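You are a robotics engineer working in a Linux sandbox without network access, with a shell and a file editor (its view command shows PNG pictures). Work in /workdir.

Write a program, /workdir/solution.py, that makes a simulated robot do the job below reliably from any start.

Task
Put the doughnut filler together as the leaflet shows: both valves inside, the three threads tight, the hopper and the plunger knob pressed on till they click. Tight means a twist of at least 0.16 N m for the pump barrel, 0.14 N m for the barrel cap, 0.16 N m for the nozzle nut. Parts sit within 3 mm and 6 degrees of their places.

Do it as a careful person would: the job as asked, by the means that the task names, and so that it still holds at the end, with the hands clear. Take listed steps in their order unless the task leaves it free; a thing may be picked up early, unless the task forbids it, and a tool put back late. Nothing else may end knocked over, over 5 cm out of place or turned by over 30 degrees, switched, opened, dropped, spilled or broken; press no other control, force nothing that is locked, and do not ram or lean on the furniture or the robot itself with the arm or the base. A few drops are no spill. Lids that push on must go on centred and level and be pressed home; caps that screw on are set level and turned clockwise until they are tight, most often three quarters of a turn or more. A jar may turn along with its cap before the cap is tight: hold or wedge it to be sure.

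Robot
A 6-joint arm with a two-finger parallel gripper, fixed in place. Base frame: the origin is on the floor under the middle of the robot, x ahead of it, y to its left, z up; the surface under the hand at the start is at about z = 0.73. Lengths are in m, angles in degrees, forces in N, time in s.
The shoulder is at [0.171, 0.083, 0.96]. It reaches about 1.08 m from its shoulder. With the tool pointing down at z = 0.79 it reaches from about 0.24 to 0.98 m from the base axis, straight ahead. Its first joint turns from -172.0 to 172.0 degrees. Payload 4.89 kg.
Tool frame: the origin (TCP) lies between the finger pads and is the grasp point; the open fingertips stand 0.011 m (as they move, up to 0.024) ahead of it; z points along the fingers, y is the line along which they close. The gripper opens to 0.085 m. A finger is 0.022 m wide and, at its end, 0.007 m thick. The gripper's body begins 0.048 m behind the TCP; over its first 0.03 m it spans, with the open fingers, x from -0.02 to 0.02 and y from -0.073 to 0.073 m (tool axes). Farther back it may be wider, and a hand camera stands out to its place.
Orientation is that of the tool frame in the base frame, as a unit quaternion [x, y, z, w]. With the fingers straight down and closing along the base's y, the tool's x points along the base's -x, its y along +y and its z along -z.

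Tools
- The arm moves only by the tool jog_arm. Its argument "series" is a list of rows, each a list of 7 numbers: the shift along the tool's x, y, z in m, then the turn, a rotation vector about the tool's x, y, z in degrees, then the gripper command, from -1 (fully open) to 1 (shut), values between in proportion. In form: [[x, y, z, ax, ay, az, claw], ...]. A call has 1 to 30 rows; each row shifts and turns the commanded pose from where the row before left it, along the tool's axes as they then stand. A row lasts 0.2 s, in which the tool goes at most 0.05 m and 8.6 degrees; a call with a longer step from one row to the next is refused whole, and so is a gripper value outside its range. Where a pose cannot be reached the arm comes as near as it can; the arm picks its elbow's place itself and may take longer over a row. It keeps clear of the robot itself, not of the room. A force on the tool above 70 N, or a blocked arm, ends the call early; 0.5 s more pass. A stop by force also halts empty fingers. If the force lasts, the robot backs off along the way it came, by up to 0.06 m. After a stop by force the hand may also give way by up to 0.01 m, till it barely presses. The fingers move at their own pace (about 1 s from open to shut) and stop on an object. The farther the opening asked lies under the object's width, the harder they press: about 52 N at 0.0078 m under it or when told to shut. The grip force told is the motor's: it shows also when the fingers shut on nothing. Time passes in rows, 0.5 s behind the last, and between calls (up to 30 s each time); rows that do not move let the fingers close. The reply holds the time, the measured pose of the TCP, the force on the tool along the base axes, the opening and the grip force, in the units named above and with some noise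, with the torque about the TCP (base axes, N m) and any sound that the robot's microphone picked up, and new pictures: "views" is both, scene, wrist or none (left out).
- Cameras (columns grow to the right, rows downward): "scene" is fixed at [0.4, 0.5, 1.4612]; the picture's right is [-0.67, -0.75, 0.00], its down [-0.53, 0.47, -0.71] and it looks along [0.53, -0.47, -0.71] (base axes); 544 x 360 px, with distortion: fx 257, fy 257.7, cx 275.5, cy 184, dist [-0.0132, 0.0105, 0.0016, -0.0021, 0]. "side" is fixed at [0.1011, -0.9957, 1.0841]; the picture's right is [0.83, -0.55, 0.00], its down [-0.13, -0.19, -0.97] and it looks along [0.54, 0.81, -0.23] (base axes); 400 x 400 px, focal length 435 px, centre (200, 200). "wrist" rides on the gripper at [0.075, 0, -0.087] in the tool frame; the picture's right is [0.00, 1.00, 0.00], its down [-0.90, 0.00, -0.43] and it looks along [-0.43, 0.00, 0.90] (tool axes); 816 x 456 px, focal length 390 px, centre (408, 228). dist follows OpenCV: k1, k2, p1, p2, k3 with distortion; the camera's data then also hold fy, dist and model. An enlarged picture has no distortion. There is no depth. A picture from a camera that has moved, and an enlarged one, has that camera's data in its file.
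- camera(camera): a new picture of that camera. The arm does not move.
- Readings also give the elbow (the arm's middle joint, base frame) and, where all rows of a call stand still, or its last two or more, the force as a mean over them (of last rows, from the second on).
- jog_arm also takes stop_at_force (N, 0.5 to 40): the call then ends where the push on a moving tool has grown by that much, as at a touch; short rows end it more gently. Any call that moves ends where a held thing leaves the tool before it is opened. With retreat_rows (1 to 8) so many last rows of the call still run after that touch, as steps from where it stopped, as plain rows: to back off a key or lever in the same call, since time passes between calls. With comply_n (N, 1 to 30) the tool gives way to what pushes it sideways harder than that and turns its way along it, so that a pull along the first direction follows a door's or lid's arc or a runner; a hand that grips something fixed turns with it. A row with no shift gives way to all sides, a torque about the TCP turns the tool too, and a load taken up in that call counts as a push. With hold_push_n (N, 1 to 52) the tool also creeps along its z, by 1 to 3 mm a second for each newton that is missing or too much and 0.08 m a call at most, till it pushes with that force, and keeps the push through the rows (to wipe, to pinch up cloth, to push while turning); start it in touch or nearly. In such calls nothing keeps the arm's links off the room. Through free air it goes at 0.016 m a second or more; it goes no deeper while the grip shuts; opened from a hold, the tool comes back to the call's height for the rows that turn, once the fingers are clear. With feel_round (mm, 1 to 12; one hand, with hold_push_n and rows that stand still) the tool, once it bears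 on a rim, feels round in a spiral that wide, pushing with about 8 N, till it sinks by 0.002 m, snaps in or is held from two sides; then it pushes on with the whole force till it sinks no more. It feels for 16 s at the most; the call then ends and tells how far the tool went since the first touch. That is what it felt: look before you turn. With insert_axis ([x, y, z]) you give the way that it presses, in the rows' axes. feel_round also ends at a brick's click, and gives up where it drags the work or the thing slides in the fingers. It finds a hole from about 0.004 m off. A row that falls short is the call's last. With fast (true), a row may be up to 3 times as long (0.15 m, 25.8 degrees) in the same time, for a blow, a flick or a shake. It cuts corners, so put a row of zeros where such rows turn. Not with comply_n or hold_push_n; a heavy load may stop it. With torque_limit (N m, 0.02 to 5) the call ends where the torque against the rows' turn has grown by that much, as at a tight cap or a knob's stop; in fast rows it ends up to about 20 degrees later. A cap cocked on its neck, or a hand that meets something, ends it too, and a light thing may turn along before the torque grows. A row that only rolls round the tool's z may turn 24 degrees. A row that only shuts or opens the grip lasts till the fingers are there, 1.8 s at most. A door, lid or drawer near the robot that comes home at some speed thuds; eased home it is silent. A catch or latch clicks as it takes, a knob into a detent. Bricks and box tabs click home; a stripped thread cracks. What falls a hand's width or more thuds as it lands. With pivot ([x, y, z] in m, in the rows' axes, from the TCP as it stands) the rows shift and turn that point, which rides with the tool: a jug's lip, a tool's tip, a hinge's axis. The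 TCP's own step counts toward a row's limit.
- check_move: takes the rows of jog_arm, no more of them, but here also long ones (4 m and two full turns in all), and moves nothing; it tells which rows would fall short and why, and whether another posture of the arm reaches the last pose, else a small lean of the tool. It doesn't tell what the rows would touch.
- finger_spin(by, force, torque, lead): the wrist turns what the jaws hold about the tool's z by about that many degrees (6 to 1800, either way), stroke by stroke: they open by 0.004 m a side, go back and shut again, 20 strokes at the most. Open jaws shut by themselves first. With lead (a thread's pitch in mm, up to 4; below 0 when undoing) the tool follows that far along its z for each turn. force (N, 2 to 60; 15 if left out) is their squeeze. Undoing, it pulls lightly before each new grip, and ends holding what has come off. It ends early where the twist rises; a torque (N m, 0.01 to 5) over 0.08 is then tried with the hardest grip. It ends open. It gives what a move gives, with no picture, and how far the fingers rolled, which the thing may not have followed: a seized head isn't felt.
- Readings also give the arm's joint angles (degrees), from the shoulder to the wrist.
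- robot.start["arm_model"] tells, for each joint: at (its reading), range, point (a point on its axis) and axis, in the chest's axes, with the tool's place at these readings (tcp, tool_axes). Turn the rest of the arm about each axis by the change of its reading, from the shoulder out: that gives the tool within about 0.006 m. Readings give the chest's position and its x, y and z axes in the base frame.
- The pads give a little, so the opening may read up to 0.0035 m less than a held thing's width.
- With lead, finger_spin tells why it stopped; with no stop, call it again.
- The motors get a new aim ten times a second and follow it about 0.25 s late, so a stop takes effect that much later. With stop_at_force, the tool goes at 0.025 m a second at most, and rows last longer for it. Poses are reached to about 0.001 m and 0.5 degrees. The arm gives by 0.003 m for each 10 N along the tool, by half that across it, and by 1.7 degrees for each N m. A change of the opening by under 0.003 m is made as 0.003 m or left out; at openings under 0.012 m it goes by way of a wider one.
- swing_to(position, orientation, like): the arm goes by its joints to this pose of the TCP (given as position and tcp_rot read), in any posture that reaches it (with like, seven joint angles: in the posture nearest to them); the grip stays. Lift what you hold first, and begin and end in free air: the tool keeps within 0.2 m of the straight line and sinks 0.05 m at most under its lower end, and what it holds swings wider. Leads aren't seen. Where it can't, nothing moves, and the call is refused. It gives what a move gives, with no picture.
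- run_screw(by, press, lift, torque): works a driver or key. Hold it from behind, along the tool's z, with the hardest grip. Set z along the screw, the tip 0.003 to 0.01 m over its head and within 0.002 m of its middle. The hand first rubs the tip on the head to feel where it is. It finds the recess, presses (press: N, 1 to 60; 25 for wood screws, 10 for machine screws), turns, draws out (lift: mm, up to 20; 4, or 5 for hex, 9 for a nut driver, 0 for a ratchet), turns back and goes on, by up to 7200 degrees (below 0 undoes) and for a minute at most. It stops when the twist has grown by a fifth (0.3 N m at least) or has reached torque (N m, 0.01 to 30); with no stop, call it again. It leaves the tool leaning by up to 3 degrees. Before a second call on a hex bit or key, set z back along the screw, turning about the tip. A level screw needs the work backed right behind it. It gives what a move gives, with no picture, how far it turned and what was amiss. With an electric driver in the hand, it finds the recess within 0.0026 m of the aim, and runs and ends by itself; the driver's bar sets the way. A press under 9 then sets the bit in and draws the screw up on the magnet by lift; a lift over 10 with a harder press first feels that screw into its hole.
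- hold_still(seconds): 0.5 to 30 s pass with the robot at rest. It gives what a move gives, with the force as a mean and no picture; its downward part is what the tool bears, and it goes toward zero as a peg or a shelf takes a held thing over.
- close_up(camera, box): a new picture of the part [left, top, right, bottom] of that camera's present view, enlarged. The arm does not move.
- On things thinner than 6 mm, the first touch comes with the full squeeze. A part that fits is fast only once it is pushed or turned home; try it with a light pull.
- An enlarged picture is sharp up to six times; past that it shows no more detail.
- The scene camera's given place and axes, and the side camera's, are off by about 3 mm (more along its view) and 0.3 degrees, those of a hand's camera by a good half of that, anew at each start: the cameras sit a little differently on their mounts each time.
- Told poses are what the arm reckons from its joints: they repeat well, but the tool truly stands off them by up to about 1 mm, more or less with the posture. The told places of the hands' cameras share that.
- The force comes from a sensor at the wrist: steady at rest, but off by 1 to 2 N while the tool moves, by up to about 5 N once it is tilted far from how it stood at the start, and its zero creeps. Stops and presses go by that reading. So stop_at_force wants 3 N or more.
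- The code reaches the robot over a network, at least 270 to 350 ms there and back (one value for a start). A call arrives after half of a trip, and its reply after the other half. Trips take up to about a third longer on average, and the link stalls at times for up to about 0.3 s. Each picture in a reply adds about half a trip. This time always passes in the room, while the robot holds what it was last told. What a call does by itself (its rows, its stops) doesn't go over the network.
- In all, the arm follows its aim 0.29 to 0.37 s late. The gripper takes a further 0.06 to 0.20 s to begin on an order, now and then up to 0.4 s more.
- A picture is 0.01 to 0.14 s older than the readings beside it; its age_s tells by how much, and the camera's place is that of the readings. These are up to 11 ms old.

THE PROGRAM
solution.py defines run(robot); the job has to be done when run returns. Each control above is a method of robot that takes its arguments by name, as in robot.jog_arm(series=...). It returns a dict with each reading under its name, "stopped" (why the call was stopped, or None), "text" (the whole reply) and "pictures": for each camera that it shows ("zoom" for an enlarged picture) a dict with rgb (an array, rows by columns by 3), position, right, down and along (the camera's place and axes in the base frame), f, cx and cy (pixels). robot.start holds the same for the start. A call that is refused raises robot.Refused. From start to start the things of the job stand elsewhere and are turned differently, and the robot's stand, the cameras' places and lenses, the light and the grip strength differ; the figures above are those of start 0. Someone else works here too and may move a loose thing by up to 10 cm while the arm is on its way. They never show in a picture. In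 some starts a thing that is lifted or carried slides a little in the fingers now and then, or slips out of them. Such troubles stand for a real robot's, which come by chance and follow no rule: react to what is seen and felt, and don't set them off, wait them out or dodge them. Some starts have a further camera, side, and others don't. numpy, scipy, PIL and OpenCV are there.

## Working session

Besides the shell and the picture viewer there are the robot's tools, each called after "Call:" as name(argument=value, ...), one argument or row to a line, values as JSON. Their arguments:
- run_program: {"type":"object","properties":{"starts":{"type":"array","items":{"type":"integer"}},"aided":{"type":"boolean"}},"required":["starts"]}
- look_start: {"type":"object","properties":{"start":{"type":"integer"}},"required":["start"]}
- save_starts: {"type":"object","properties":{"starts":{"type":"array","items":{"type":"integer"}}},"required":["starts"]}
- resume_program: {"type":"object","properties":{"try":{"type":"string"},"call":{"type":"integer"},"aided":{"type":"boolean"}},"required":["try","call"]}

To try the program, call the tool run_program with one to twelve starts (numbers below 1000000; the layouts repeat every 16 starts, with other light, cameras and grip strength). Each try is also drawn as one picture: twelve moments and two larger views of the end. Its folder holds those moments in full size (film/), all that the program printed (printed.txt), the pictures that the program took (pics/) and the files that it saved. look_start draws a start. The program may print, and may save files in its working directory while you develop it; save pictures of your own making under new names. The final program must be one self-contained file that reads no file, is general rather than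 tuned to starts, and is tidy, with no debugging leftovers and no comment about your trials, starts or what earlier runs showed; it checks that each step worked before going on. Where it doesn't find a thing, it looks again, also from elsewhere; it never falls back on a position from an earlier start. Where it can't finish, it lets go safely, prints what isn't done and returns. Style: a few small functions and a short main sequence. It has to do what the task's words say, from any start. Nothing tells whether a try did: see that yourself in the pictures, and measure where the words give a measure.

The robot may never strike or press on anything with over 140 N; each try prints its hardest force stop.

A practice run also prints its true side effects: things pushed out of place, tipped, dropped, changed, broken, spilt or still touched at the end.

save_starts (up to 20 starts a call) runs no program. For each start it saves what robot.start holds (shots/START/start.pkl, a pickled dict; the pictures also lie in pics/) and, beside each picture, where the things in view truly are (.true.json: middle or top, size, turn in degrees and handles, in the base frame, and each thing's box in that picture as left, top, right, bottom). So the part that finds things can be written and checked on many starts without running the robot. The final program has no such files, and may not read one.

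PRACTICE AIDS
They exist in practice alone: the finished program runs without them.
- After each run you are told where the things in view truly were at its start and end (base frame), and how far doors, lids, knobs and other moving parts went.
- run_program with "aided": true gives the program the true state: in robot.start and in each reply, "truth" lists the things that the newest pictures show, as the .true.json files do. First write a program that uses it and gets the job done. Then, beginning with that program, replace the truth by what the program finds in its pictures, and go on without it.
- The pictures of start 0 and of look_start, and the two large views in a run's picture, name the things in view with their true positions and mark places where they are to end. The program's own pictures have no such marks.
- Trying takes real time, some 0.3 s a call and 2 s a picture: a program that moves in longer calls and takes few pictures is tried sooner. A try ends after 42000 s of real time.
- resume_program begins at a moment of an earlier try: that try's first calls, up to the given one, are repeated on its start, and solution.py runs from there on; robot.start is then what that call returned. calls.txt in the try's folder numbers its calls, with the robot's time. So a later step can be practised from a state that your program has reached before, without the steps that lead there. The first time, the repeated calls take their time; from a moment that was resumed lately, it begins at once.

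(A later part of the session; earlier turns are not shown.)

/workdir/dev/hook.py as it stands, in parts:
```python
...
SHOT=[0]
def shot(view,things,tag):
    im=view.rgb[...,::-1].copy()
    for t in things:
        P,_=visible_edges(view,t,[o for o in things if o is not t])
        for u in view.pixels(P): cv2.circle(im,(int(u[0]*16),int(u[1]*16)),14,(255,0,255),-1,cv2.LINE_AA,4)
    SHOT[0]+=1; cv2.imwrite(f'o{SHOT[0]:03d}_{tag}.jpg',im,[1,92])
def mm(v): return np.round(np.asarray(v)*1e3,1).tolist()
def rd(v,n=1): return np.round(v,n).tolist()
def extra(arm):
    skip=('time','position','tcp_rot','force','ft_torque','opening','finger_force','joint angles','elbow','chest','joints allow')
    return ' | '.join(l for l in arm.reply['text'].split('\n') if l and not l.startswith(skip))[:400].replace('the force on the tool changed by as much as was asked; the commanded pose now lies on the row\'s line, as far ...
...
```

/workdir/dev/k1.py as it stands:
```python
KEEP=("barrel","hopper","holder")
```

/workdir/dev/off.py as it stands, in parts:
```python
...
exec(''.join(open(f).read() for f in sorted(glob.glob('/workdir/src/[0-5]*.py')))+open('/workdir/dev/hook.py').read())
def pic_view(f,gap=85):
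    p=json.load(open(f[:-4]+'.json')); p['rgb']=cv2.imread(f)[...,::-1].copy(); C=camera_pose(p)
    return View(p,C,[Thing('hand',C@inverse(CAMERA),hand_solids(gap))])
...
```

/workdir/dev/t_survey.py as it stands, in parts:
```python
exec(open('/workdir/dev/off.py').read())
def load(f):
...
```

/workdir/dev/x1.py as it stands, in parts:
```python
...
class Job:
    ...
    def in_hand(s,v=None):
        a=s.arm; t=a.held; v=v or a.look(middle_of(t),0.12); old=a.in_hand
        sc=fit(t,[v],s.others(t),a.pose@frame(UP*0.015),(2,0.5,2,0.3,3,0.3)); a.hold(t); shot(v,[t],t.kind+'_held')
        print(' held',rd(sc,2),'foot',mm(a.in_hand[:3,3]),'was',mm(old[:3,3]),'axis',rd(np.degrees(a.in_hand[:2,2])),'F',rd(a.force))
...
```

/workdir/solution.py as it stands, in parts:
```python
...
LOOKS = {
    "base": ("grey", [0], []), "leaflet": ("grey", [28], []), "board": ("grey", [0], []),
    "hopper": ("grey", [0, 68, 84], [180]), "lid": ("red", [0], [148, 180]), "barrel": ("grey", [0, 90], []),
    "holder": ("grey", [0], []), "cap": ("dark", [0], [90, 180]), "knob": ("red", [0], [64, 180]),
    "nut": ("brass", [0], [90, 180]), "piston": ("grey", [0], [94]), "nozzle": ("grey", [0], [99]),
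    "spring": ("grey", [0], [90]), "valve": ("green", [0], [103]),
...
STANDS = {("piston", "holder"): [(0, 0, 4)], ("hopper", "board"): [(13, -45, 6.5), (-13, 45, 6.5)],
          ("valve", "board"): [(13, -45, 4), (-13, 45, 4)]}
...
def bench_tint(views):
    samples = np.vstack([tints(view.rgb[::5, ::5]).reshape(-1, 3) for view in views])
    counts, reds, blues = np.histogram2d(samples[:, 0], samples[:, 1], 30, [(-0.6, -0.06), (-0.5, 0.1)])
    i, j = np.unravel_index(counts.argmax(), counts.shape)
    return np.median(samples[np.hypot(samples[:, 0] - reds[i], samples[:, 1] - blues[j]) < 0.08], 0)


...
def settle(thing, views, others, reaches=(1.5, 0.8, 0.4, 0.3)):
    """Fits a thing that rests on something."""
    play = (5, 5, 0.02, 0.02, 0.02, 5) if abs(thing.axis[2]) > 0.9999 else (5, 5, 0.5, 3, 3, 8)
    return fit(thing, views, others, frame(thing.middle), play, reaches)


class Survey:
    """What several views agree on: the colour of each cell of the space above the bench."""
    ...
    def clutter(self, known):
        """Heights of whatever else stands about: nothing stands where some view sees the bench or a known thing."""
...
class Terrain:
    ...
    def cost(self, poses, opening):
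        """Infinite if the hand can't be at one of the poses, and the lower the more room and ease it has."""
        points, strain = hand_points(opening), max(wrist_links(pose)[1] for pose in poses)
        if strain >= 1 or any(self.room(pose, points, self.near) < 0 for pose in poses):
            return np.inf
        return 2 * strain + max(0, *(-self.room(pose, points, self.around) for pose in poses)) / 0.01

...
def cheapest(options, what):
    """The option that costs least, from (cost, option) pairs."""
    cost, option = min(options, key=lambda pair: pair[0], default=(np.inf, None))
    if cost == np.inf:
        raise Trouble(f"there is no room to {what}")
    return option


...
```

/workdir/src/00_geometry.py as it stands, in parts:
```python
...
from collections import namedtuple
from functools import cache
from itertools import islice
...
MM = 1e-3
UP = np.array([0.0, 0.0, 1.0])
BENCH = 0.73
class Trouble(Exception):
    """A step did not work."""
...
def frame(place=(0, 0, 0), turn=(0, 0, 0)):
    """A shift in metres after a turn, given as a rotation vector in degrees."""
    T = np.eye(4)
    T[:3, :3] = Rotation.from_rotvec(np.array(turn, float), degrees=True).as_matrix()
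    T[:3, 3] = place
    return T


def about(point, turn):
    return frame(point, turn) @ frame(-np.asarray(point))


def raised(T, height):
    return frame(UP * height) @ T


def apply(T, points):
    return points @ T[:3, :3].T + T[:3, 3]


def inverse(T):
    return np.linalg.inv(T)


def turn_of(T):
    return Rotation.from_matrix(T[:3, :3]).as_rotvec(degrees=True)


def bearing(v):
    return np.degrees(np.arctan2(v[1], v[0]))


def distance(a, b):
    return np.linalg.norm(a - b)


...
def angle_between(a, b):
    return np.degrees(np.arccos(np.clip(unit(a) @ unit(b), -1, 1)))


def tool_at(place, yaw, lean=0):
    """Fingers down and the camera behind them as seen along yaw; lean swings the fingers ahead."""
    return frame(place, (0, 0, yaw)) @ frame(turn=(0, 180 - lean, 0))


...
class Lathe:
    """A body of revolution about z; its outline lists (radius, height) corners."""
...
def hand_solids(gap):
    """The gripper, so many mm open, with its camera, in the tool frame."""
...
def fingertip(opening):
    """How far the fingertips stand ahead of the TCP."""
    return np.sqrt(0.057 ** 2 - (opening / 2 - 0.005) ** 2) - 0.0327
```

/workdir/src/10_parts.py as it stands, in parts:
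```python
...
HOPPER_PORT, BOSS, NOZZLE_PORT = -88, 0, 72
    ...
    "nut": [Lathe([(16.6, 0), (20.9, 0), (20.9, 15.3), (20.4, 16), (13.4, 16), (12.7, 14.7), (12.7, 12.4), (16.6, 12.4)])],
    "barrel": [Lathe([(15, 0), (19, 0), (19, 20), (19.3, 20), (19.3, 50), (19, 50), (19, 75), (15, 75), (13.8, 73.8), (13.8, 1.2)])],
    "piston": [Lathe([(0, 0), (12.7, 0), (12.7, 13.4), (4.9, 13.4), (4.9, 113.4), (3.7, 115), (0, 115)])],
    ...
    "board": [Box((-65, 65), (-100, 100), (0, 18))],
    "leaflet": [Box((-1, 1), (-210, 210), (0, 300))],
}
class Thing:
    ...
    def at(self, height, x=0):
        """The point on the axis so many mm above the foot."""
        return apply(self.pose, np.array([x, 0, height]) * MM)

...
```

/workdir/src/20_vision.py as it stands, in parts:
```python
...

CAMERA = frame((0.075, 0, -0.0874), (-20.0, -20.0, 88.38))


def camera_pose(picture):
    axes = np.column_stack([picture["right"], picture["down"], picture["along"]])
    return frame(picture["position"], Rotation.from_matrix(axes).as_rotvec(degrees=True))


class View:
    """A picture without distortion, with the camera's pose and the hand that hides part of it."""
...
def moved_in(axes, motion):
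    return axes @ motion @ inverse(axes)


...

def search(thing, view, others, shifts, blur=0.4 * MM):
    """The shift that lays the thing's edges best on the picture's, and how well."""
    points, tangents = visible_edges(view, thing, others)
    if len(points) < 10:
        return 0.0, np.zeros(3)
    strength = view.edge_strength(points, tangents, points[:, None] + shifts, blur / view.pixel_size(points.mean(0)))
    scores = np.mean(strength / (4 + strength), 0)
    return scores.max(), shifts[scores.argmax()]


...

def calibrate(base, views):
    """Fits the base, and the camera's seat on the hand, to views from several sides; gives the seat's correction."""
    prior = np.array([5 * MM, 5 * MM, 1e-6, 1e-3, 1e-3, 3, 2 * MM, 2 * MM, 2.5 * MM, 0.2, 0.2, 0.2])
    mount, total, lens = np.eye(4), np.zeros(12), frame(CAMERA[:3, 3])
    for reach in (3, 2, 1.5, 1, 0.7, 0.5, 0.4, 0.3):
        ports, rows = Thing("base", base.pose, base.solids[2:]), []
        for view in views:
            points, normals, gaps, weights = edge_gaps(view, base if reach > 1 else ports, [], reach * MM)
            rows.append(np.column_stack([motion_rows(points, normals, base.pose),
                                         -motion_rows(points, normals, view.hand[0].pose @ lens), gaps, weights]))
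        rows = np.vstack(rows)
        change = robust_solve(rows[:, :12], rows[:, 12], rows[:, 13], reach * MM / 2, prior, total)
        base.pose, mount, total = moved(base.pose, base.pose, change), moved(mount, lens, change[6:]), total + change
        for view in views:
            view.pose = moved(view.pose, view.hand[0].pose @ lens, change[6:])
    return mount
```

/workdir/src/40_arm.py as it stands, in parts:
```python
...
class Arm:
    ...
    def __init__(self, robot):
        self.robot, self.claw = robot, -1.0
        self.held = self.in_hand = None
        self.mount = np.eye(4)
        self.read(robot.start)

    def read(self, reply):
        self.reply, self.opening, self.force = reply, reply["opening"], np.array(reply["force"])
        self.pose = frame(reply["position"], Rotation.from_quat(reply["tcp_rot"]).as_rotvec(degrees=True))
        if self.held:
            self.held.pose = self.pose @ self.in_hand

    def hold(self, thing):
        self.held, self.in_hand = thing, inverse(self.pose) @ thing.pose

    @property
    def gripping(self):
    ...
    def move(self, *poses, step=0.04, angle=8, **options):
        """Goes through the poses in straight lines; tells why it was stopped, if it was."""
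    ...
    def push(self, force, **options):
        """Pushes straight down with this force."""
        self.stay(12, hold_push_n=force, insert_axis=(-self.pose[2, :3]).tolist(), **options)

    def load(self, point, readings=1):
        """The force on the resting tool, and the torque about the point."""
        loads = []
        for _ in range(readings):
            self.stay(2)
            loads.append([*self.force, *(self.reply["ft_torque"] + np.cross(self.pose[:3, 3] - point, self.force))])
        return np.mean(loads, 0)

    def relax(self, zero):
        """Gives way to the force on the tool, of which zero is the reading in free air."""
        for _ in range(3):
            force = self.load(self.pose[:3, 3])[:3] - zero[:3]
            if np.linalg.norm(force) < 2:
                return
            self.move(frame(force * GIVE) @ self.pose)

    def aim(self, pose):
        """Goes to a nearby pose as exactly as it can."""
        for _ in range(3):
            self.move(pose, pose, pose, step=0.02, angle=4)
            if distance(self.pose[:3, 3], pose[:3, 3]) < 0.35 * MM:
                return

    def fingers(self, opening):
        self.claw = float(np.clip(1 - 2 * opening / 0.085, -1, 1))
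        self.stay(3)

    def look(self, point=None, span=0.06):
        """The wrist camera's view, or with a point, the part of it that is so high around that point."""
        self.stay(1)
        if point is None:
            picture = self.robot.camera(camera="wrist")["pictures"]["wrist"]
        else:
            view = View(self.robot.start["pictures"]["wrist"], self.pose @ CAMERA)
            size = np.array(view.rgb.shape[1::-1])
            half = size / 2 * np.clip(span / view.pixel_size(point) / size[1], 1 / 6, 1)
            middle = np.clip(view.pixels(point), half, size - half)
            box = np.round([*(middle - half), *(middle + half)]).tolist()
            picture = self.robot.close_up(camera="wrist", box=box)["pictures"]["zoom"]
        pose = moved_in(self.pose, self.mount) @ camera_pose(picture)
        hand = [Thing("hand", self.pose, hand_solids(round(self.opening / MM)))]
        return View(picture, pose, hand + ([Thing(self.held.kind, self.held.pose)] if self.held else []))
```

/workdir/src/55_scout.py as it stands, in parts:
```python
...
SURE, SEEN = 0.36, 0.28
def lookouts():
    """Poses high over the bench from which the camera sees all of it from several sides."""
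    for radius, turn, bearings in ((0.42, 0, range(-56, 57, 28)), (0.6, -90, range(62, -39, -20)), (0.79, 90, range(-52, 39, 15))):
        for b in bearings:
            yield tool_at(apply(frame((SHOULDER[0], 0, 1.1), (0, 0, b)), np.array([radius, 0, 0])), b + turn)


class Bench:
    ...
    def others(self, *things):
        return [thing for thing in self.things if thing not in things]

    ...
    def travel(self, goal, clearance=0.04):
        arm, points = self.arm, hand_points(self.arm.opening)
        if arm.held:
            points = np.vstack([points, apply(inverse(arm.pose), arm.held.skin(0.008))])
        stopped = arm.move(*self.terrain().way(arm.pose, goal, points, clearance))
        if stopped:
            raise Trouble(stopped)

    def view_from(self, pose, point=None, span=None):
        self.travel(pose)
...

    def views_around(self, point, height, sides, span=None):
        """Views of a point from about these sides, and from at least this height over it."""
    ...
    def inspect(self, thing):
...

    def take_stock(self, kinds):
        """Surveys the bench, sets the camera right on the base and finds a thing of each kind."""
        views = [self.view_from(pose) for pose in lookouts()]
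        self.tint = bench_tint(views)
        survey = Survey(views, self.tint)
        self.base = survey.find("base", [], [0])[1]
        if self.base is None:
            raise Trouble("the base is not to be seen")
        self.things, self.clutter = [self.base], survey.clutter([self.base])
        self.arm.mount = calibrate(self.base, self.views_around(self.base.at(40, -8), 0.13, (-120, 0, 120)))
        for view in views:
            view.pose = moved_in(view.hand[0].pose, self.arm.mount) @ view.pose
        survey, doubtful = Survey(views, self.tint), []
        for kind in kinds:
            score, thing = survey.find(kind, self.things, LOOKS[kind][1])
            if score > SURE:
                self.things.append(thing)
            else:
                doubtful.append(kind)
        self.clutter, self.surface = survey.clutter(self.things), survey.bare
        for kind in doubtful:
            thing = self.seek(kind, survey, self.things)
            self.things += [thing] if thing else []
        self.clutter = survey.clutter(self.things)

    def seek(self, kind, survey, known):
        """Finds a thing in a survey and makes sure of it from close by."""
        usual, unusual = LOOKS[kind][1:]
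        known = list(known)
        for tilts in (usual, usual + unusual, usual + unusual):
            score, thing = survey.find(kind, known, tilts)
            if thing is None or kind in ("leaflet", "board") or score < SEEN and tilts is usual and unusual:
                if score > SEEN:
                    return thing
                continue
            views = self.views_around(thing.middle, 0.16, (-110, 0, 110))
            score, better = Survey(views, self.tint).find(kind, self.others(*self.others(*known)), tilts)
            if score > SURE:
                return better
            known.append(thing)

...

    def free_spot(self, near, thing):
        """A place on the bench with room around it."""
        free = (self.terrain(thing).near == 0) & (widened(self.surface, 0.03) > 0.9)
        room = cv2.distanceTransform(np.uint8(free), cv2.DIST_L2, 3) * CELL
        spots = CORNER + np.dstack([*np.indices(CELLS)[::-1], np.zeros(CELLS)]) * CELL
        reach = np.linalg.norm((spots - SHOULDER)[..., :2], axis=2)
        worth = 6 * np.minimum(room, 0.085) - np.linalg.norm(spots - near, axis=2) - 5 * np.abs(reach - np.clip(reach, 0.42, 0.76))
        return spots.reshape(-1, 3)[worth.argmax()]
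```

```bash
cd /workdir && python - <<'E'
def sub(f,a,b):
    s=open(f).read(); assert s.count(a)==1,(f,a,s.count(a)); open(f,'w').write(s.replace(a,b))
f='src/10_parts.py'
sub(f,'(19, 20), (19.3, 20), (19.3, 50), (19, 50), (19, 75)','(19, 20), (19.5, 20), (19.5, 50), (19, 50), (19, 75)')
sub(f,'''    "leaflet": [Box''','''    "ribs": [Lathe([(0, 20), (19.4, 20)]), Lathe([(0, 50), (19.4, 50)])],
    "leaflet": [Box''')
f='src/20_vision.py'
s=open(f).read(); a=s.index('def search('); b=s.index('def calibrate(')
s=s[:a]+'''def right_way_round(barrel, views):
    """The barrel's pose, turned end for end if its ribs, which lie nearer to its foot, say so."""
    poses = [barrel.pose, barrel.pose @ about(UP * barrel.size / 2, (180, 0, 0))]
    return max(poses, key=lambda pose: fit(Thing("ribs", pose), views, [barrel], pose, (0.2, 0.2, 0.7, 0.01, 0.01, 0.01), (0.8, 0.4)))


'''+s[b:]
open(f,'w').write(s)
f='src/40_arm.py'
sub(f,'''        self.read(robot.start)

    def read(self, reply):
        self.reply, self.opening, self.force = reply, reply["opening"], np.array(reply["force"])
        self.pose = frame(reply["position"], Rotation.from_quat(reply["tcp_rot"]).as_rotvec(degrees=True))
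        if self.held:
            self.held.pose = self.pose @ self.in_hand
''','''        self.read(robot.start)
        self.camera = inverse(self.pose) @ camera_pose(robot.start["pictures"]["wrist"])

    def read(self, reply):
        self.reply, self.opening, self.force = reply, reply["opening"], np.array(reply["force"])
        self.note(frame(reply["position"], Rotation.from_quat(reply["tcp_rot"]).as_rotvec(degrees=True)))

    def note(self, pose):
        self.pose = pose
        if self.held:
            self.held.pose = pose @ self.in_hand
''')
sub(f,'''    def relax(self, zero):
        """Gives way to the force on the tool, of which zero is the reading in free air."""
        for _ in range(3):
            force = self.load(self.pose[:3, 3])[:3] - zero[:3]
''','''    def relax(self, zero, push=0):
        """Gives way until the tool only pushes down, with this force; zero is the reading in free air."""
        for _ in range(3):
            force = self.load(self.pose[:3, 3])[:3] - zero[:3] - UP * push
''')
sub(f,'self.pose @ CAMERA)','self.pose @ self.camera)')
sub(f,'''        pose = moved_in(self.pose, self.mount) @ camera_pose(picture)
        hand = [Thing("hand", self.pose, hand_solids(round(self.opening / MM)))]
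        return View(picture, pose, hand''','''        self.note(camera_pose(picture) @ inverse(self.camera))
        hand = [Thing("hand", self.pose, hand_solids(round(self.opening / MM)))]
        return View(picture, self.pose @ self.mount @ self.camera, hand''')
f='src/20_vision.py'
sub(f,'CAMERA = frame((0.075, 0, -0.0874), (-20.0, -20.0, 88.38))\n\n\n','')
sub(f,'def calibrate(base, views):','def calibrate(base, views, camera):')
sub(f,'frame(CAMERA[:3, 3])','frame(camera[:3, 3])')
sub('dev/off.py','def pic_view','CAMERA = frame((0.075, 0, -0.0874), (-20.0, -20.0, 88.38))\ndef pic_view')
f='src/55_scout.py'
s=open(f).read(); a=s.index('    def take_stock('); b=s.index('    def free_spot(')
s=s[:a]+'''    def take_stock(self, kinds):
        """Surveys the bench, sets the camera right on the base and finds a thing of each kind."""
        arm, views = self.arm, [self.view_from(pose) for pose in lookouts()]
        self.tint = bench_tint(views)
        survey = Survey(views, self.tint)
        self.base = survey.find("base", [], [0])[1]
        if self.base is None:
            raise Trouble("the base is not to be seen")
        self.things, self.clutter = [self.base], survey.clutter([self.base])
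        arm.mount = calibrate(self.base, self.views_around(self.base.at(40, -8), 0.13, (-120, 0, 120)), arm.camera)
        for view in views:
            view.pose = view.hand[0].pose @ arm.mount @ arm.camera
        survey, doubtful = Survey(views, self.tint), []
        for kind in kinds:
            score, thing = survey.find(kind, self.things, LOOKS[kind][1])
            if score > SURE:
                self.things.append(thing)
            elif kind in GRIPS or kind == "holder":
                doubtful.append(kind)
        self.clutter, self.surface = survey.clutter(self.things), survey.bare
        for kind in doubtful:
            self.things += filter(None, [self.seek(kind, survey, self.things)])
        self.clutter = survey.clutter(self.things)

    def seek(self, kind, survey, known):
        """Finds a thing in a survey, however it lies, and makes sure of it from close by."""
        tilts, mistakes = sum(LOOKS[kind][1:], []), []
        for _ in range(3):
            guess = survey.find(kind, known + mistakes, tilts)[1]
            if guess is None:
                return None
            score, thing = Survey(self.views_around(guess.middle, 0.16, (-110, 0, 110)), self.tint).find(kind, known, tilts)
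            if score > SURE:
                return thing
            mistakes.append(guess)

    def find_again(self, thing):
        """Looks for a thing, and for what it stood in, round its last place and then all over the bench."""
        place = thing.middle * (1, 1, 0) + BENCH * UP
        stands = [other for other in self.things if (thing.kind, other.kind) in STANDS and distance(other.middle, place) < 0.06]
        for wide in (False, True):
            views = [self.view_from(pose) for pose in lookouts()] if wide else self.views_around(place, 0.26, (-130, -45, 45, 130))
            survey = Survey(views, self.tint)
            for sought in [*stands, thing]:
                found = self.seek(sought.kind, survey, self.others(thing, sought))
                if found:
                    self.shift(sought, found.pose)
            if found:
                return
        raise Trouble(f"the {thing.kind} is not to be found")

    def shift(self, thing, pose):
        """Notes a thing's new pose; the base takes along what is mounted on it."""
        motion = pose @ inverse(thing.pose)
        for rider in [thing, *self.mounted] if thing is self.base else [thing]:
            rider.pose = motion @ rider.pose

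    def follow_base(self, views, point):
        """Fits the base to views of a point on it; tells whether it is still there."""
        base = Thing("base", self.base.pose)
        there = fit(base, views, self.others(self.base), frame(point), (4, 4, 0.02, 0.02, 0.02, 3), (5, 3, 1.5, 0.8, 0.4)) > SEEN
        if there:
            self.shift(self.base, base.pose)
        return there

'''+s[b:]
open(f,'w').write(s)
E
cat > src/57_hands.py <<'E'


# ---------------------------------------------------------------- taking, carrying and fitting parts

# The fingers' middle line crosses the part's axis at height, or passes it at side, and ends inset beyond (mm).
Grip = namedtuple("Grip", "height width leans side inset", defaults=((0, 10, 20), 0, 7))
GRIPS = {"valve": Grip(30, 12), "nozzle": Grip(54, 7.6), "nut": Grip(13, 41.8, (-30,)), "barrel": Grip(64, 38),
         "piston": Grip(104, 9.8), "cap": Grip(11, 48), "spring": Grip(22, 17.2), "knob": Grip(24, 39.4),
         "hopper": Grip(127, 4, (20, 35, 45), 43.6, 12), "lid": Grip(28, 25.2)}
LYING_GRIPS = {"nozzle": Grip(15, 24.4), "barrel": Grip(52, 38, inset=10), "piston": Grip(55, 9.8), "spring": Grip(17, 17.2)}
SWEEP, PITCH, TWIST = 120, 2 * MM, 0.28


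def grips(part):
    """Ways to take a part: the tool's pose, the width between the pads and the tool's lean from the part's axis."""
    grip = GRIPS[part.kind]
    if not part.upright and part.kind != "hopper":
        grip = LYING_GRIPS.get(part.kind, grip)._replace(leans=(40, 50, -55))
    tip = fingertip(grip.width * MM)
    for lean, side in ((lean, side) for lean in grip.leans for side in {grip.side, -grip.side}):
        for spin in range(0, 360, 10) if part.upright else [bearing(-lean * part.pose[2, :2])]:
            tool = part.pose @ tool_at(UP * grip.height * MM, spin, lean) @ frame((0, side * MM, grip.inset * MM - tip))
            lowest = apply(tool, np.array([(-0.011, 0, tip), (0.011, 0, tip)]))[:, 2].min()
            yield raised(tool, max(0, BENCH + 3 * MM - lowest)), grip.width * MM, lean


def swept(pose, point, sweep):
    return [about(point, -UP * turn) @ pose for turn in range(0, sweep + 1, 20)]


class Fitter(Bench):
    def grasp(self, part, sweep=0):
        """Closes the fingers on a part, where they have room to turn it by sweep."""
        arm, terrain = self.arm, self.terrain(part, *self.on_axis(part.at(0)))
        rise = lambda tool: max(part.top + 0.035 - tool[2, 3], 0.04) / max(-tool[2, 2], 0.75)
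        tool, width = cheapest(
            ((terrain.cost([tool @ frame(-UP * rise(tool)), *swept(tool, part.at(0), sweep)], width + 0.02) + abs(lean) / 25,
              (tool, width)) for tool, width, lean in grips(part)), f"take the {part.kind}")
        arm.fingers(0.085)
        before, view = part.pose, self.view_from(tool @ frame(-UP * rise(tool)), part.middle, part.size + 0.09)
        if settle(part, [view], self.others(part), (4, 2.5, 1.5, 0.8, 0.4, 0.3)) < SEEN:
            raise Trouble(f"the {part.kind} is not where it was")
        tool = part.pose @ inverse(before) @ tool
        arm.fingers(width + 0.02)
        arm.aim(tool @ frame(-UP * (rise(tool) - 0.01)))
        self.zero = arm.load(part.at(0))
        if arm.move(tool, step=0.005, stop_at_force=5):
            raise Trouble(f"the fingers met something on the way to the {part.kind}")
        arm.fingers(0)
        if not arm.gripping or abs(arm.opening - width) > 3.5 * MM:
            raise Trouble(f"the fingers missed the {part.kind}")
        arm.hold(part)
        self.fit_held(arm.look(part.middle, part.size + 0.07), pinned=part.kind != "hopper")

    def fit_held(self, view, pinned):
        """Fits the held part; pinned, it has only shifted sideways."""
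        arm, part = self.arm, self.arm.held
        axes = frame(arm.pose[:3, 3], (0, 0, bearing(arm.pose[:3, 1]) - 90)) @ frame(-UP * 0.01)
        play, reaches = ((1, 1, 0.02, 0.02, 0.02, 0.02), (1.5, 0.8, 0.4, 0.3)) if pinned else ((2, 1, 3, 1, 5, 1), (5, 3, 1.5, 0.8, 0.4, 0.3))
        score = fit(part, [view], self.others(part), axes, play, reaches)
        arm.hold(part)
        return score

    def check_held(self, view):
        """Makes sure that the part is still in the fingers, and notes how it has slid."""
        arm, part, before = self.arm, self.arm.held, self.arm.held.pose
        if not arm.gripping:
            raise Trouble(f"the {part.kind} slipped out")
        if self.fit_held(view, pinned=True) < SURE or distance(part.at(0), before[:3, 3]) > 0.5 * MM or part.kind == "hopper":
            part.pose = before
            if self.fit_held(view, pinned=False) < SEEN:
                raise Trouble(f"the {part.kind} has shifted in the fingers")

    def take_up(self, part):
        if not part.upright:
            views = self.inspect(part)
            if settle(part, views, self.others(part), (4, 2.5, 1.5, 0.8, 0.4)) < SEEN:
                raise Trouble(f"the {part.kind} does not lie where it did")
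            if part.kind == "barrel":
                part.pose = right_way_round(part, views)
        self.grasp(part)
        self.arm.move(raised(self.arm.pose, 0.03), step=0.01)
        self.check_held(self.arm.look(part.middle, part.size + 0.07))

    def fetch(self, part):
        """Takes up a part so that it can be fitted; one that lies is stood up first."""
        if not part.upright and part.kind != "hopper":
            self.take_up(part)
            self.set_down()
            if settle(part, self.inspect(part), self.others(part), (3, 1.5, 0.8, 0.4)) < SEEN:
                raise Trouble(f"the {part.kind} did not stay standing")
        self.take_up(part)

    def holding_at(self, point, yaw):
        """The tool's pose at which the held part stands upright with its foot at the point."""
        upright = Rotation.align_vectors([-UP], [self.arm.in_hand[:3, 2]])[0].as_rotvec(degrees=True)
        turn = tool_at((0, 0, 0), yaw) @ frame(turn=upright)
        return frame(point - apply(turn, self.arm.in_hand[:3, 3])) @ turn

    def bring(self, seat, entry, sweep=0):
        """Brings the held part upright over the entry, turned so that the hand has room at the seat; gives the view and yaw."""
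        arm, part, terrain = self.arm, self.arm.held, self.terrain(*self.on_axis(seat))
        poses = lambda yaw: [self.holding_at(entry + UP * 0.02, yaw), *swept(self.holding_at(seat + UP * 0.004, yaw), seat, sweep)]
        yaw = cheapest(((terrain.cost(poses(yaw), arm.opening + 0.014), yaw) for yaw in range(0, 360, 10)), f"set the {part.kind} down")
        self.travel(poses(yaw)[0], 0.018)
        view = arm.look((part.middle + entry) / 2, part.size + 0.09)
        self.check_held(view)
        return view, yaw

    def lower(self, seat, entry, yaw):
        """Lowers the held part till it bears."""
        arm = self.arm
        arm.aim(self.holding_at(entry + UP * 0.004, yaw))
        self.zero = arm.load(seat)
        arm.move(raised(arm.pose, seat[2] - entry[2] - 0.012), step=0.002, stop_at_force=6)

    def set_down(self):
        part = self.arm.held
        spot = self.free_spot(part.middle, part)
        self.lower(spot, spot + UP * 0.004, self.bring(spot, spot)[1])
        self.release()
        part.pose = frame(part.at(0) * (1, 1, 0) + UP * BENCH)

    def release(self):
        """Takes the load off, lets go and draws the fingers back."""
        arm, part = self.arm, self.arm.held
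        arm.relax(self.zero)
        arm.fingers(arm.opening + 0.014)
        arm.held = None
        depth = part.top - arm.pose[2, 3] + 0.045
        arm.move(arm.pose @ frame(-UP * np.clip(depth, 0.03, 0.07)), step=0.015)

    def let_go(self):
        """Leaves whatever is in the fingers standing on the bench, and gets the hand clear."""
        arm = self.arm
        if arm.held and arm.gripping:
            with suppress(Trouble):
                return self.set_down()
        arm.fingers(arm.opening + 0.02)
        arm.held = None
        arm.move(arm.pose @ frame(-UP * 0.05), step=0.015)

    def on_axis(self, point):
        return [thing for thing in self.mounted if distance(thing.at(0)[:2], point[:2]) < 0.01]

    def gap(self, part, step):
        """How far the part is above its seat, in mm."""
        return (part.at(0) - self.base.at(step.seat, step.x))[2] / MM

    def insert(self, step):
        """Lowers the held part on to its place."""
        arm, part = self.arm, self.arm.held
        place = lambda height: self.base.at(height, step.x)
        for _ in range(2):
            view, yaw = self.bring(place(step.seat), place(step.entry), step.sweep)
            if not self.follow_base([view], place(step.entry)):
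                raise Trouble("the base is not where it was")
            mate = max(self.on_axis(place(0)), key=lambda thing: thing.top, default=None)
            entry = place(step.entry)
            if mate and mate.kind != "valve":
                fit(mate, [view], self.others(mate), frame(entry), (1, 1, 0.02, 0.1, 0.1, 0.02))
                entry = mate.at((entry - mate.at(0))[2] / MM)
            self.lower(entry - UP * (step.entry - step.seat) * MM, entry, yaw)
            for _ in range(3):
                if self.gap(part, step) <= step.slack:
                    return
                arm.push(10, feel_round=3)
            arm.move(raised(arm.pose, entry[2] + 0.012 - part.at(0)[2]), step=0.01)
        raise Trouble(f"the {part.kind} does not go in")

    def rest(self, step):
        self.release()
        return True

    def press(self, step):
        """Presses the held part down, harder and harder, until it is home."""
        for force in (15, 25, 38):
            self.arm.push(force)
            if self.gap(self.arm.held, step) < 0.3:
                break
        return self.rest(step)

    def snap(self, step):
        """Presses the held part down, harder and harder, until it clicks."""
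        for force in (20, 35, 52):
            self.arm.push(force)
            if "click" in self.arm.reply["text"]:
                break
        return self.rest(step) if self.arm.held else True

    def snap_by_rim(self, step):
        """Lets go of the hopper and presses on its rim with both fingertips."""
        arm, part = self.arm, self.arm.held
        self.release()
        rim = lambda yaw: tool_at(part.at(131) + UP * (fingertip(0.084) + 0.006), yaw)
        terrain = self.terrain(part)
        arm.fingers(0.084)
        goal = cheapest(((terrain.cost([rim(yaw)], 0.084), rim(yaw)) for yaw in range(0, 360, 10)), "press the hopper")
        self.travel(goal)
        arm.aim(goal)
        arm.move(raised(goal, -0.02), step=0.002, stop_at_force=5)
        self.snap(step)
        arm.move(raised(arm.pose, 0.05), step=0.01)
        return True

    def screw(self, step):
        """Turns the held part clockwise, stroke by stroke; tells whether it got tight."""
        arm, axis, start, tight = self.arm, self.arm.held.at(0), self.arm.pose, False
        for _ in range(12):
            for _ in range(SWEEP // 30):
                arm.relax(self.zero, 4)
                if stopped := arm.turn(axis, 30, 3, PITCH, torque_limit=0.2):
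                    break
            if tight := stopped and self.tighten(axis):
                break
            start = raised(start, np.clip(arm.pose[2, 3] - start[2, 3], -PITCH * SWEEP / 360, 0))
            self.regrip(axis, start)
        self.release()
        return tight

    def regrip(self, axis, pose=None):
        """Opens the fingers, turns the hand back to the pose if one is given, and grips again without strain."""
        arm, part = self.arm, self.arm.held
        arm.fingers(arm.opening + 0.012)
        arm.held = None
        if pose is not None:
            arm.turn(axis, turn_of(arm.pose @ inverse(pose))[2], 8)
            arm.aim(pose)
        self.zero = arm.load(axis, 3)
        arm.fingers(0)
        if not arm.gripping:
            raise Trouble(f"the fingers lost the {part.kind}")
        arm.hold(part)

    def tighten(self, axis):
        """Turns on in small steps, pressing so that the base stays put; tells whether the twist got high enough."""
        self.regrip(axis)
        self.arm.relax(self.zero, 10)
        for _ in range(25):
            self.arm.turn(axis, 0.7, 1)
            if (self.arm.load(axis, 2) - self.zero)[5] > TWIST:
                return True
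        return False

    def check(self, part, step):
        """Looks at the step's place from two sides; tells whether the part stands there, home or not."""
        seat = lambda gap: Thing(part.kind, self.base.pose @ frame(np.array([step.x, 0, step.seat + gap]) * MM))
        views = self.inspect(seat(0))
        if not self.follow_base(views, seat(0).middle):
            self.find_again(self.base)
            views = self.inspect(seat(0))
        guesses = [seat(gap) for gap in np.arange(0, step.slack + 2, 3)]
        scores = [fit(g, views, self.others(part), frame(g.middle), (1, 1, 3, 1.5, 1.5, 0.02), (2, 1.2, 0.8, 0.4, 0.3)) for g in guesses]
        best = guesses[np.argmax(scores)]
        there = max(scores) > SEEN and distance(best.at(0)[:2], seat(0).at(0)[:2]) < 3 * MM
        if there:
            part.pose = best.pose
        return there
E
cat > src/59_main.py <<'E'


# ---------------------------------------------------------------- the job

# Heights of the part's foot over the bench (mm): where it meets its mate and where it ends. Once lowered it may
# be slack (mm) above its seat, which fix takes up, turning the hand by up to sweep.
Step = namedtuple("Step", "kind x entry seat slack fix sweep", defaults=[0])
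STEPS = [
    Step("valve", HOPPER_PORT, 61, 41, 6.5, Fitter.press),
    Step("valve", NOZZLE_PORT, 55, 41, 6.5, Fitter.press),
    Step("nozzle", NOZZLE_PORT, 78, 55, 2.5, Fitter.rest),
    Step("nut", NOZZLE_PORT, 139, 46, 7, Fitter.screw, SWEEP + 20),
    Step("barrel", BOSS, 50, 40, 7, Fitter.screw, SWEEP + 20),
    Step("piston", BOSS, 115, 50, 2.5, Fitter.rest),
    Step("cap", BOSS, 165, 103, 7, Fitter.screw, SWEEP + 20),
    Step("spring", BOSS, 165, 119, 2.5, Fitter.rest),
    Step("knob", BOSS, 165, 153, 10, Fitter.snap),
    Step("hopper", HOPPER_PORT, 61, 49, 9.5, Fitter.snap_by_rim),
    Step("lid", HOPPER_PORT, 180, 173.5, 5, Fitter.press),
]


def mount(fitter, step):
    """Fits one part and checks it; after a mishap it finds the part again and goes on from there."""
    part = next((thing for thing in fitter.others(*fitter.mounted) if thing.kind == step.kind), None)
    if part is None:
        raise Trouble(f"no {step.kind} was found")
    placed = False
    for _ in range(6):
        try:
            if placed:
                fitter.grasp(part, step.sweep)
            else:
                fitter.fetch(part)
                fitter.insert(step)
            fixed = step.fix(fitter, step)
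        except Trouble as trouble:
            print(f"{step.kind}: {trouble}")
            fitter.let_go()
            fixed = False
        placed = fitter.check(part, step)
        if not placed:
            fitter.find_again(part)
        elif fixed and fitter.gap(part, step) < 2.2 and angle_between(part.axis, UP) < 4:
            fitter.mounted.append(part)
            return
    raise Trouble(f"the {step.kind} could not be fitted")


def run(robot):
    fitter = Fitter(robot)
    try:
        fitter.take_stock([*list(LOOKS)[1:], "valve"])
        for step in STEPS:
            mount(fitter, step)
    except (Trouble, robot.Refused) as trouble:
        fitter.let_go()
        print(f"Stopped: {trouble}. Not done:", ", ".join(step.kind for step in STEPS[len(fitter.mounted):]))
E
sed -i 's/^from functools import cache/from contextlib import suppress\nfrom functools import cache/' src/00_geometry.py
cat > dev/dbg.py <<'E'


# ================= dev logging (not part of the final program)
import sys
LOG=open('log.txt','w') if __name__!='__main__' else None
def log(*a):
    print(*a,file=LOG,flush=True)
def after(cls,name,f):
    g=getattr(cls,name)
    def w(self,*a,**k):
        try: r=g(self,*a,**k)
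        except Trouble as e:
            if not getattr(e,'seen',0): log('  !!',name,e)
            e.seen=1; raise
        f(self,r,*a,**k); return r
    setattr(cls,name,w)
def st(arm): return f"t{arm.reply['time']:.0f} z{mm(arm.pose[2,3]-BENCH)} F{rd(arm.force)} w{mm(arm.opening)}/{arm.reply['finger_force']:.0f}"
_fit=fit; QUIET=[0]; VIEWS=[]; KEEP=()
def fit(thing,views,others,axes,play,reaches=(1.5,0.8,0.4,0.3)):
    p0,a0=thing.at(0),thing.axis; sc=_fit(thing,views,others,axes,play,reaches)
    if not QUIET[0]:
        f=sys._getframe(1)
        while f.f_code.co_name in('settle','follow_base','fit_held','<lambda>','<listcomp>','w'): f=f.f_back
        who=f.f_code.co_name
        if thing.kind!='base' or sc<0.4 or distance(p0,thing.at(0))>0.001: shot(views[0],[thing],thing.kind+'_'+who)
        log(f'   fit#{SHOT[0]}',thing.kind,who,rd(sc,2),'moved',mm(thing.at(0)-p0),rd(angle_between(a0,thing.axis)),'tilt',rd(angle_between(UP,thing.axis)),'z',mm(thing.at(0)[2]-BENCH))
        if thing.kind in KEEP: VIEWS.append((thing.kind,who,thing.pose,[(v.rgb,v.lens,v.pose,v.hand[0].pose) for v in views])); pickle.dump(VIEWS,open('views.pkl','wb'))
    return sc
_find=Survey.find
def find(self,kind,known,tilts):
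    QUIET[0]=1; r=_find(self,kind,known,tilts); QUIET[0]=0
    log('  find',kind,rd(r[0],2),r[1] and (mm(r[1].middle),rd(angle_between(UP,r[1].axis),0)),len(self.views)); return r
Survey.find=find
def rdlog(s,r,reply):
    e=extra(s)
    if reply.get('stopped') or any(w in reply['text'] for w in('sound','click','thud','crack','hear','short','felt','sank')): log('    ~',st(s),e.replace('mean force','mf')[:300])
after(Arm,'read',rdlog)
after(Fitter,'grasp',lambda s,r,p,*a:log(' grasp',p.kind,st(s.arm),'inhand',mm(s.arm.in_hand[:3,3]),'lean',rd(angle_between(-UP,s.arm.pose[:3,2]),0)))
after(Fitter,'lower',lambda s,r,seat,*a:log(' lower gap',mm((s.arm.held.at(0)-seat)[2]),'off',mm((s.arm.held.at(0)-seat)[:2]),st(s.arm)))
after(Fitter,'check',lambda s,r,p,step:log('CHECK',p.kind,r,rd(s.gap(p,step)),'tilt',rd(angle_between(UP,p.axis)),st(s.arm)))
after(Fitter,'tighten',lambda s,r,*a:log(' tighten',r))
after(Arm,'push',lambda s,r,f,**k:log(' push',f,'feel' if k else '',st(s),'foot',s.held and mm(s.held.at(0)[2]-BENCH),'' if s.reply['stopped'] else extra(s)[:200]))
after(Bench,'take_stock',lambda s,r,k:(log('STOCK mount',mm(apply(s.arm.mount,UP*0.04)-UP*0.04),rd(turn_of(s.arm.mount),2)),keep_state(s)))
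for n in('insert','regrip','fetch','find_again','let_go'): after(Fitter,n,lambda *a:None)
def turnlog(s,r,point,deg,rate,*a,**k):
    if deg>0:
        L=np.r_[s.force,s.reply['ft_torque']+np.cross(s.pose[:3,3]-point,s.force)]-FITTER[0].zero
        log(f'    turn {deg:.1f} yaw {bearing(s.pose[:3,1]):.1f} z{mm(s.pose[2,3]-BENCH)} F{rd(L[:3])} T{rd(L[3:],2)}')
after(Arm,'turn',turnlog)
FITTER=[]; after(Bench,'__init__',lambda s,r,robot:FITTER.append(s))
def keep_state(f):
    n=len(f.mounted); log(f'STATE {n} time',f.arm.reply['time'])
    pickle.dump(dict(things=[(t.kind,t.pose) for t in f.things],mounted=[f.things.index(t) for t in f.mounted],clutter=f.clutter,tint=f.tint,surface=f.surface,mount=f.arm.mount,camera=f.arm.camera),open(f'state{n}.pkl','wb'))
def load_state(f,S):
    f.things=[Thing(*t) for t in S['things']]; f.base=f.things[0]; f.mounted=[f.things[i] for i in S['mounted']]
    f.clutter,f.tint,f.surface,f.arm.mount,f.arm.camera=S['clutter'],S['tint'],S['surface'],S['mount'],S['camera']
_mount=mount
def mount(f,step):
    _mount(f,step); keep_state(f)
E
./mk.sh dev/hook.py dev/dbg.py dev/k1.py; python -c "
import ast;ast.parse(open('solution.py').read())"; cat mk.sh; python -m pyflakes solution.py 2>/dev/null | head
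```

```text
#!/bin/bash
# usage: mk.sh [dev files...]  -> solution.py
cd /workdir; cat src/[0-5]*.py "$@" > solution.py; python3 -c "exec(open('solution.py').read())"
```

Call:
run_program(
  starts=[2,16,21],
)

```text
start 2: the program ran to its end; ended at 1326 s after 634 calls; force stops 0; side effects: none; picture: runs/017_start2/film.png
truly, at the start (base frame, m): filler base middle [0.579, -0.228, 0.76], turned -90.0 degrees; valve middle [0.392, 0.01, 0.748], turned 29.0 degrees; valve middle [0.349, -0.273, 0.748], turned -141.0 degrees; piston middle [0.603, -0.472, 0.791], turned -114.0 degrees; return spring middle [0.536, -0.427, 0.745], turned -17.0 degrees; filling nozzle middle [0.624, -0.549, 0.772], turned 135.0 degrees; hopper lid middle [0.417, 0.131, 0.747], turned -74.0 degrees; pump barrel middle [0.712, -0.604, 0.749], turned 18.0 degrees; barrel cap middle [0.452, -0.468, 0.738], turned 174.0 degrees; plunger knob middle [0.68, -0.344, 0.744], turned -8.0 degrees; nozzle nut middle [0.408, -0.337, 0.738], turned 144.0 degrees; hopper middle [0.648, -0.006, 0.802], turned -86.0 degrees; piston holder middle [0.603, -0.472, 0.741], turned -114.0 degrees
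truly, at the end (base frame, m): filler base middle [0.579, -0.228, 0.76], turned -90.0 degrees; valve middle [0.579, -0.153, 0.789], turned 110.0 degrees; valve middle [0.579, -0.312, 0.789], turned -121.0 degrees; piston middle [0.603, -0.472, 0.791], turned -114.0 degrees; return spring middle [0.536, -0.427, 0.745], turned -17.0 degrees; filling nozzle middle [0.58, -0.313, 0.827], turned 144.0 degrees; hopper lid middle [0.417, 0.131, 0.747], turned -74.0 degrees; pump barrel middle [0.712, -0.604, 0.749], turned 18.0 degrees; barrel cap middle [0.452, -0.468, 0.738], turned 174.0 degrees; plunger knob middle [0.68, -0.344, 0.744], turned -8.0 degrees; nozzle nut middle [0.579, -0.312, 0.784], turned -120.0 degrees; hopper middle [0.648, -0.006, 0.802], turned -86.0 degrees; piston holder middle [0.603, -0.472, 0.741], turned -114.0 degrees; order ticket middle [0.548, -0.668, 0.769], turned -90.0 degrees; leaflet middle [0.855, -0.301, 0.863], turned -93.0 degrees; ticket holder middle [0.548, -0.668, 0.742], turned -90.0 degrees
barrel: there is no room to take the barrel
barrel: there is no room to take the barrel
barrel: there is no room to take the barrel
barrel: there is no room to take the barrel
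barrel: there is no room to take the barrel
barrel: there is no room to take the barrel
Stopped: the barrel could not be fitted. Not done: barrel, piston, cap, spring, knob, hopper, lid

start 16: the program ran to its end; ended at 2601 s after 1127 calls; force stops 0; side effects: none; picture: runs/017_start16/film.png
truly, at the start (base frame, m): filler base middle [0.576, -0.226, 0.76], turned -24.0 degrees; valve middle [0.779, 0.03, 0.748], turned 116.0 degrees; valve middle [0.687, -0.08, 0.748], turned 26.0 degrees; piston middle [0.734, -0.401, 0.791], turned -105.0 degrees; return spring middle [0.634, -0.546, 0.745], turned -73.0 degrees; filling nozzle middle [0.531, -0.548, 0.772], turned -78.0 degrees; hopper lid middle [0.434, 0.149, 0.747], turned -16.0 degrees; pump barrel middle [0.371, -0.397, 0.749], turned -177.0 degrees; barrel cap middle [0.768, -0.271, 0.738], turned 102.0 degrees; plunger knob middle [0.532, -0.378, 0.744], turned 149.0 degrees; nozzle nut middle [0.812, -0.461, 0.738], turned -2.0 degrees; hopper middle [0.666, 0.129, 0.776], turned 142.0 degrees
truly, at the end (base frame, m): filler base middle [0.576, -0.226, 0.76], turned -24.0 degrees; valve middle [0.653, -0.261, 0.789], turned 85.0 degrees; valve middle [0.507, -0.195, 0.789], turned 6.0 degrees; piston middle [0.705, -0.123, 0.788], turned -78.0 degrees; return spring middle [0.634, -0.546, 0.745], turned -73.0 degrees; filling nozzle middle [0.652, -0.261, 0.827], turned -55.0 degrees; hopper lid middle [0.434, 0.149, 0.747], turned -16.0 degrees; pump barrel middle [0.587, -0.231, 0.808], turned -145.0 degrees; barrel cap middle [0.768, -0.271, 0.738], turned 102.0 degrees; plunger knob middle [0.532, -0.378, 0.744], turned 149.0 degrees; nozzle nut middle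 [0.652, -0.261, 0.784], turned 162.0 degrees; hopper middle [0.666, 0.129, 0.776], turned 142.0 degrees; leaflet middle [0.917, -0.168, 0.863], turned -91.0 degrees; draining board middle [0.648, 0.04, 0.739], turned -90.0 degrees; piston holder middle [0.734, -0.401, 0.741], turned -105.0 degrees
piston: the piston does not go in
piston: the piston does not go in
piston: the piston does not go in
piston: the piston does not go in
piston: the piston does not go in
piston: the piston does not go in
Stopped: the piston could not be fitted. Not done: piston, cap, spring, knob, hopper, lid

start 21: the program ran to its end; ended at 1255 s after 627 calls; force stops 0; side effects: none; picture: runs/017_start21/film.png
truly, at the start (base frame, m): filler base middle [0.578, -0.185, 0.76], turned -90.0 degrees; valve middle [0.401, -0.106, 0.748], turned 109.0 degrees; valve middle [0.762, 0.111, 0.748], turned -167.0 degrees; piston middle [0.636, -0.45, 0.791], turned -69.0 degrees; return spring middle [0.545, -0.369, 0.745], turned 165.0 degrees; filling nozzle middle [0.721, -0.44, 0.772], turned -171.0 degrees; hopper lid middle [0.73, 0.29, 0.747], turned -71.0 degrees; pump barrel middle [0.453, -0.191, 0.749], turned 135.0 degrees; barrel cap middle [0.48, -0.419, 0.738], turned -150.0 degrees; plunger knob middle [0.56, -0.473, 0.744], turned 102.0 degrees; nozzle nut middle [0.663, -0.353, 0.738], turned -61.0 degrees; hopper middle [0.704, -0.168, 0.77], turned -2.0 degrees; piston holder middle [0.636, -0.45, 0.741], turned -69.0 degrees; order ticket middle [0.548, -0.618, 0.769], turned -90.0 degrees; ticket holder middle [0.548, -0.618, 0.742], turned -90.0 degrees
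truly, at the end (base frame, m): filler base middle [0.578, -0.185, 0.76], turned -90.0 degrees; valve middle [0.578, -0.109, 0.789], turned 59.0 degrees; valve middle [0.578, -0.269, 0.789], turned 154.0 degrees; piston middle [0.636, -0.45, 0.791], turned -69.0 degrees; return spring middle [0.545, -0.369, 0.745], turned 165.0 degrees; filling nozzle middle [0.578, -0.269, 0.827], turned -171.0 degrees; hopper lid middle [0.73, 0.29, 0.747], turned -71.0 degrees; pump barrel middle [0.453, -0.191, 0.749], turned 135.0 degrees; barrel cap middle [0.48, -0.419, 0.738], turned -150.0 degrees; plunger knob middle [0.56, -0.473, 0.744], turned 102.0 degrees; nozzle nut middle [0.578, -0.269, 0.784], turned -27.0 degrees; hopper middle [0.704, -0.168, 0.77], turned -2.0 degrees; draining board middle [0.598, 0.04, 0.739], turned -90.0 degrees; piston holder middle [0.636, -0.45, 0.741], turned -69.0 degrees; leaflet middle [0.867, -0.185, 0.863], turned -90.0 degrees
barrel: there is no room to take the barrel
barrel: there is no room to take the barrel
barrel: there is no room to take the barrel
barrel: there is no room to take the barrel
barrel: there is no room to take the barrel
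barrel: there is no room to take the barrel
Stopped: the barrel could not be fitted. Not done: barrel, piston, cap, spring, knob, hopper, lid
```

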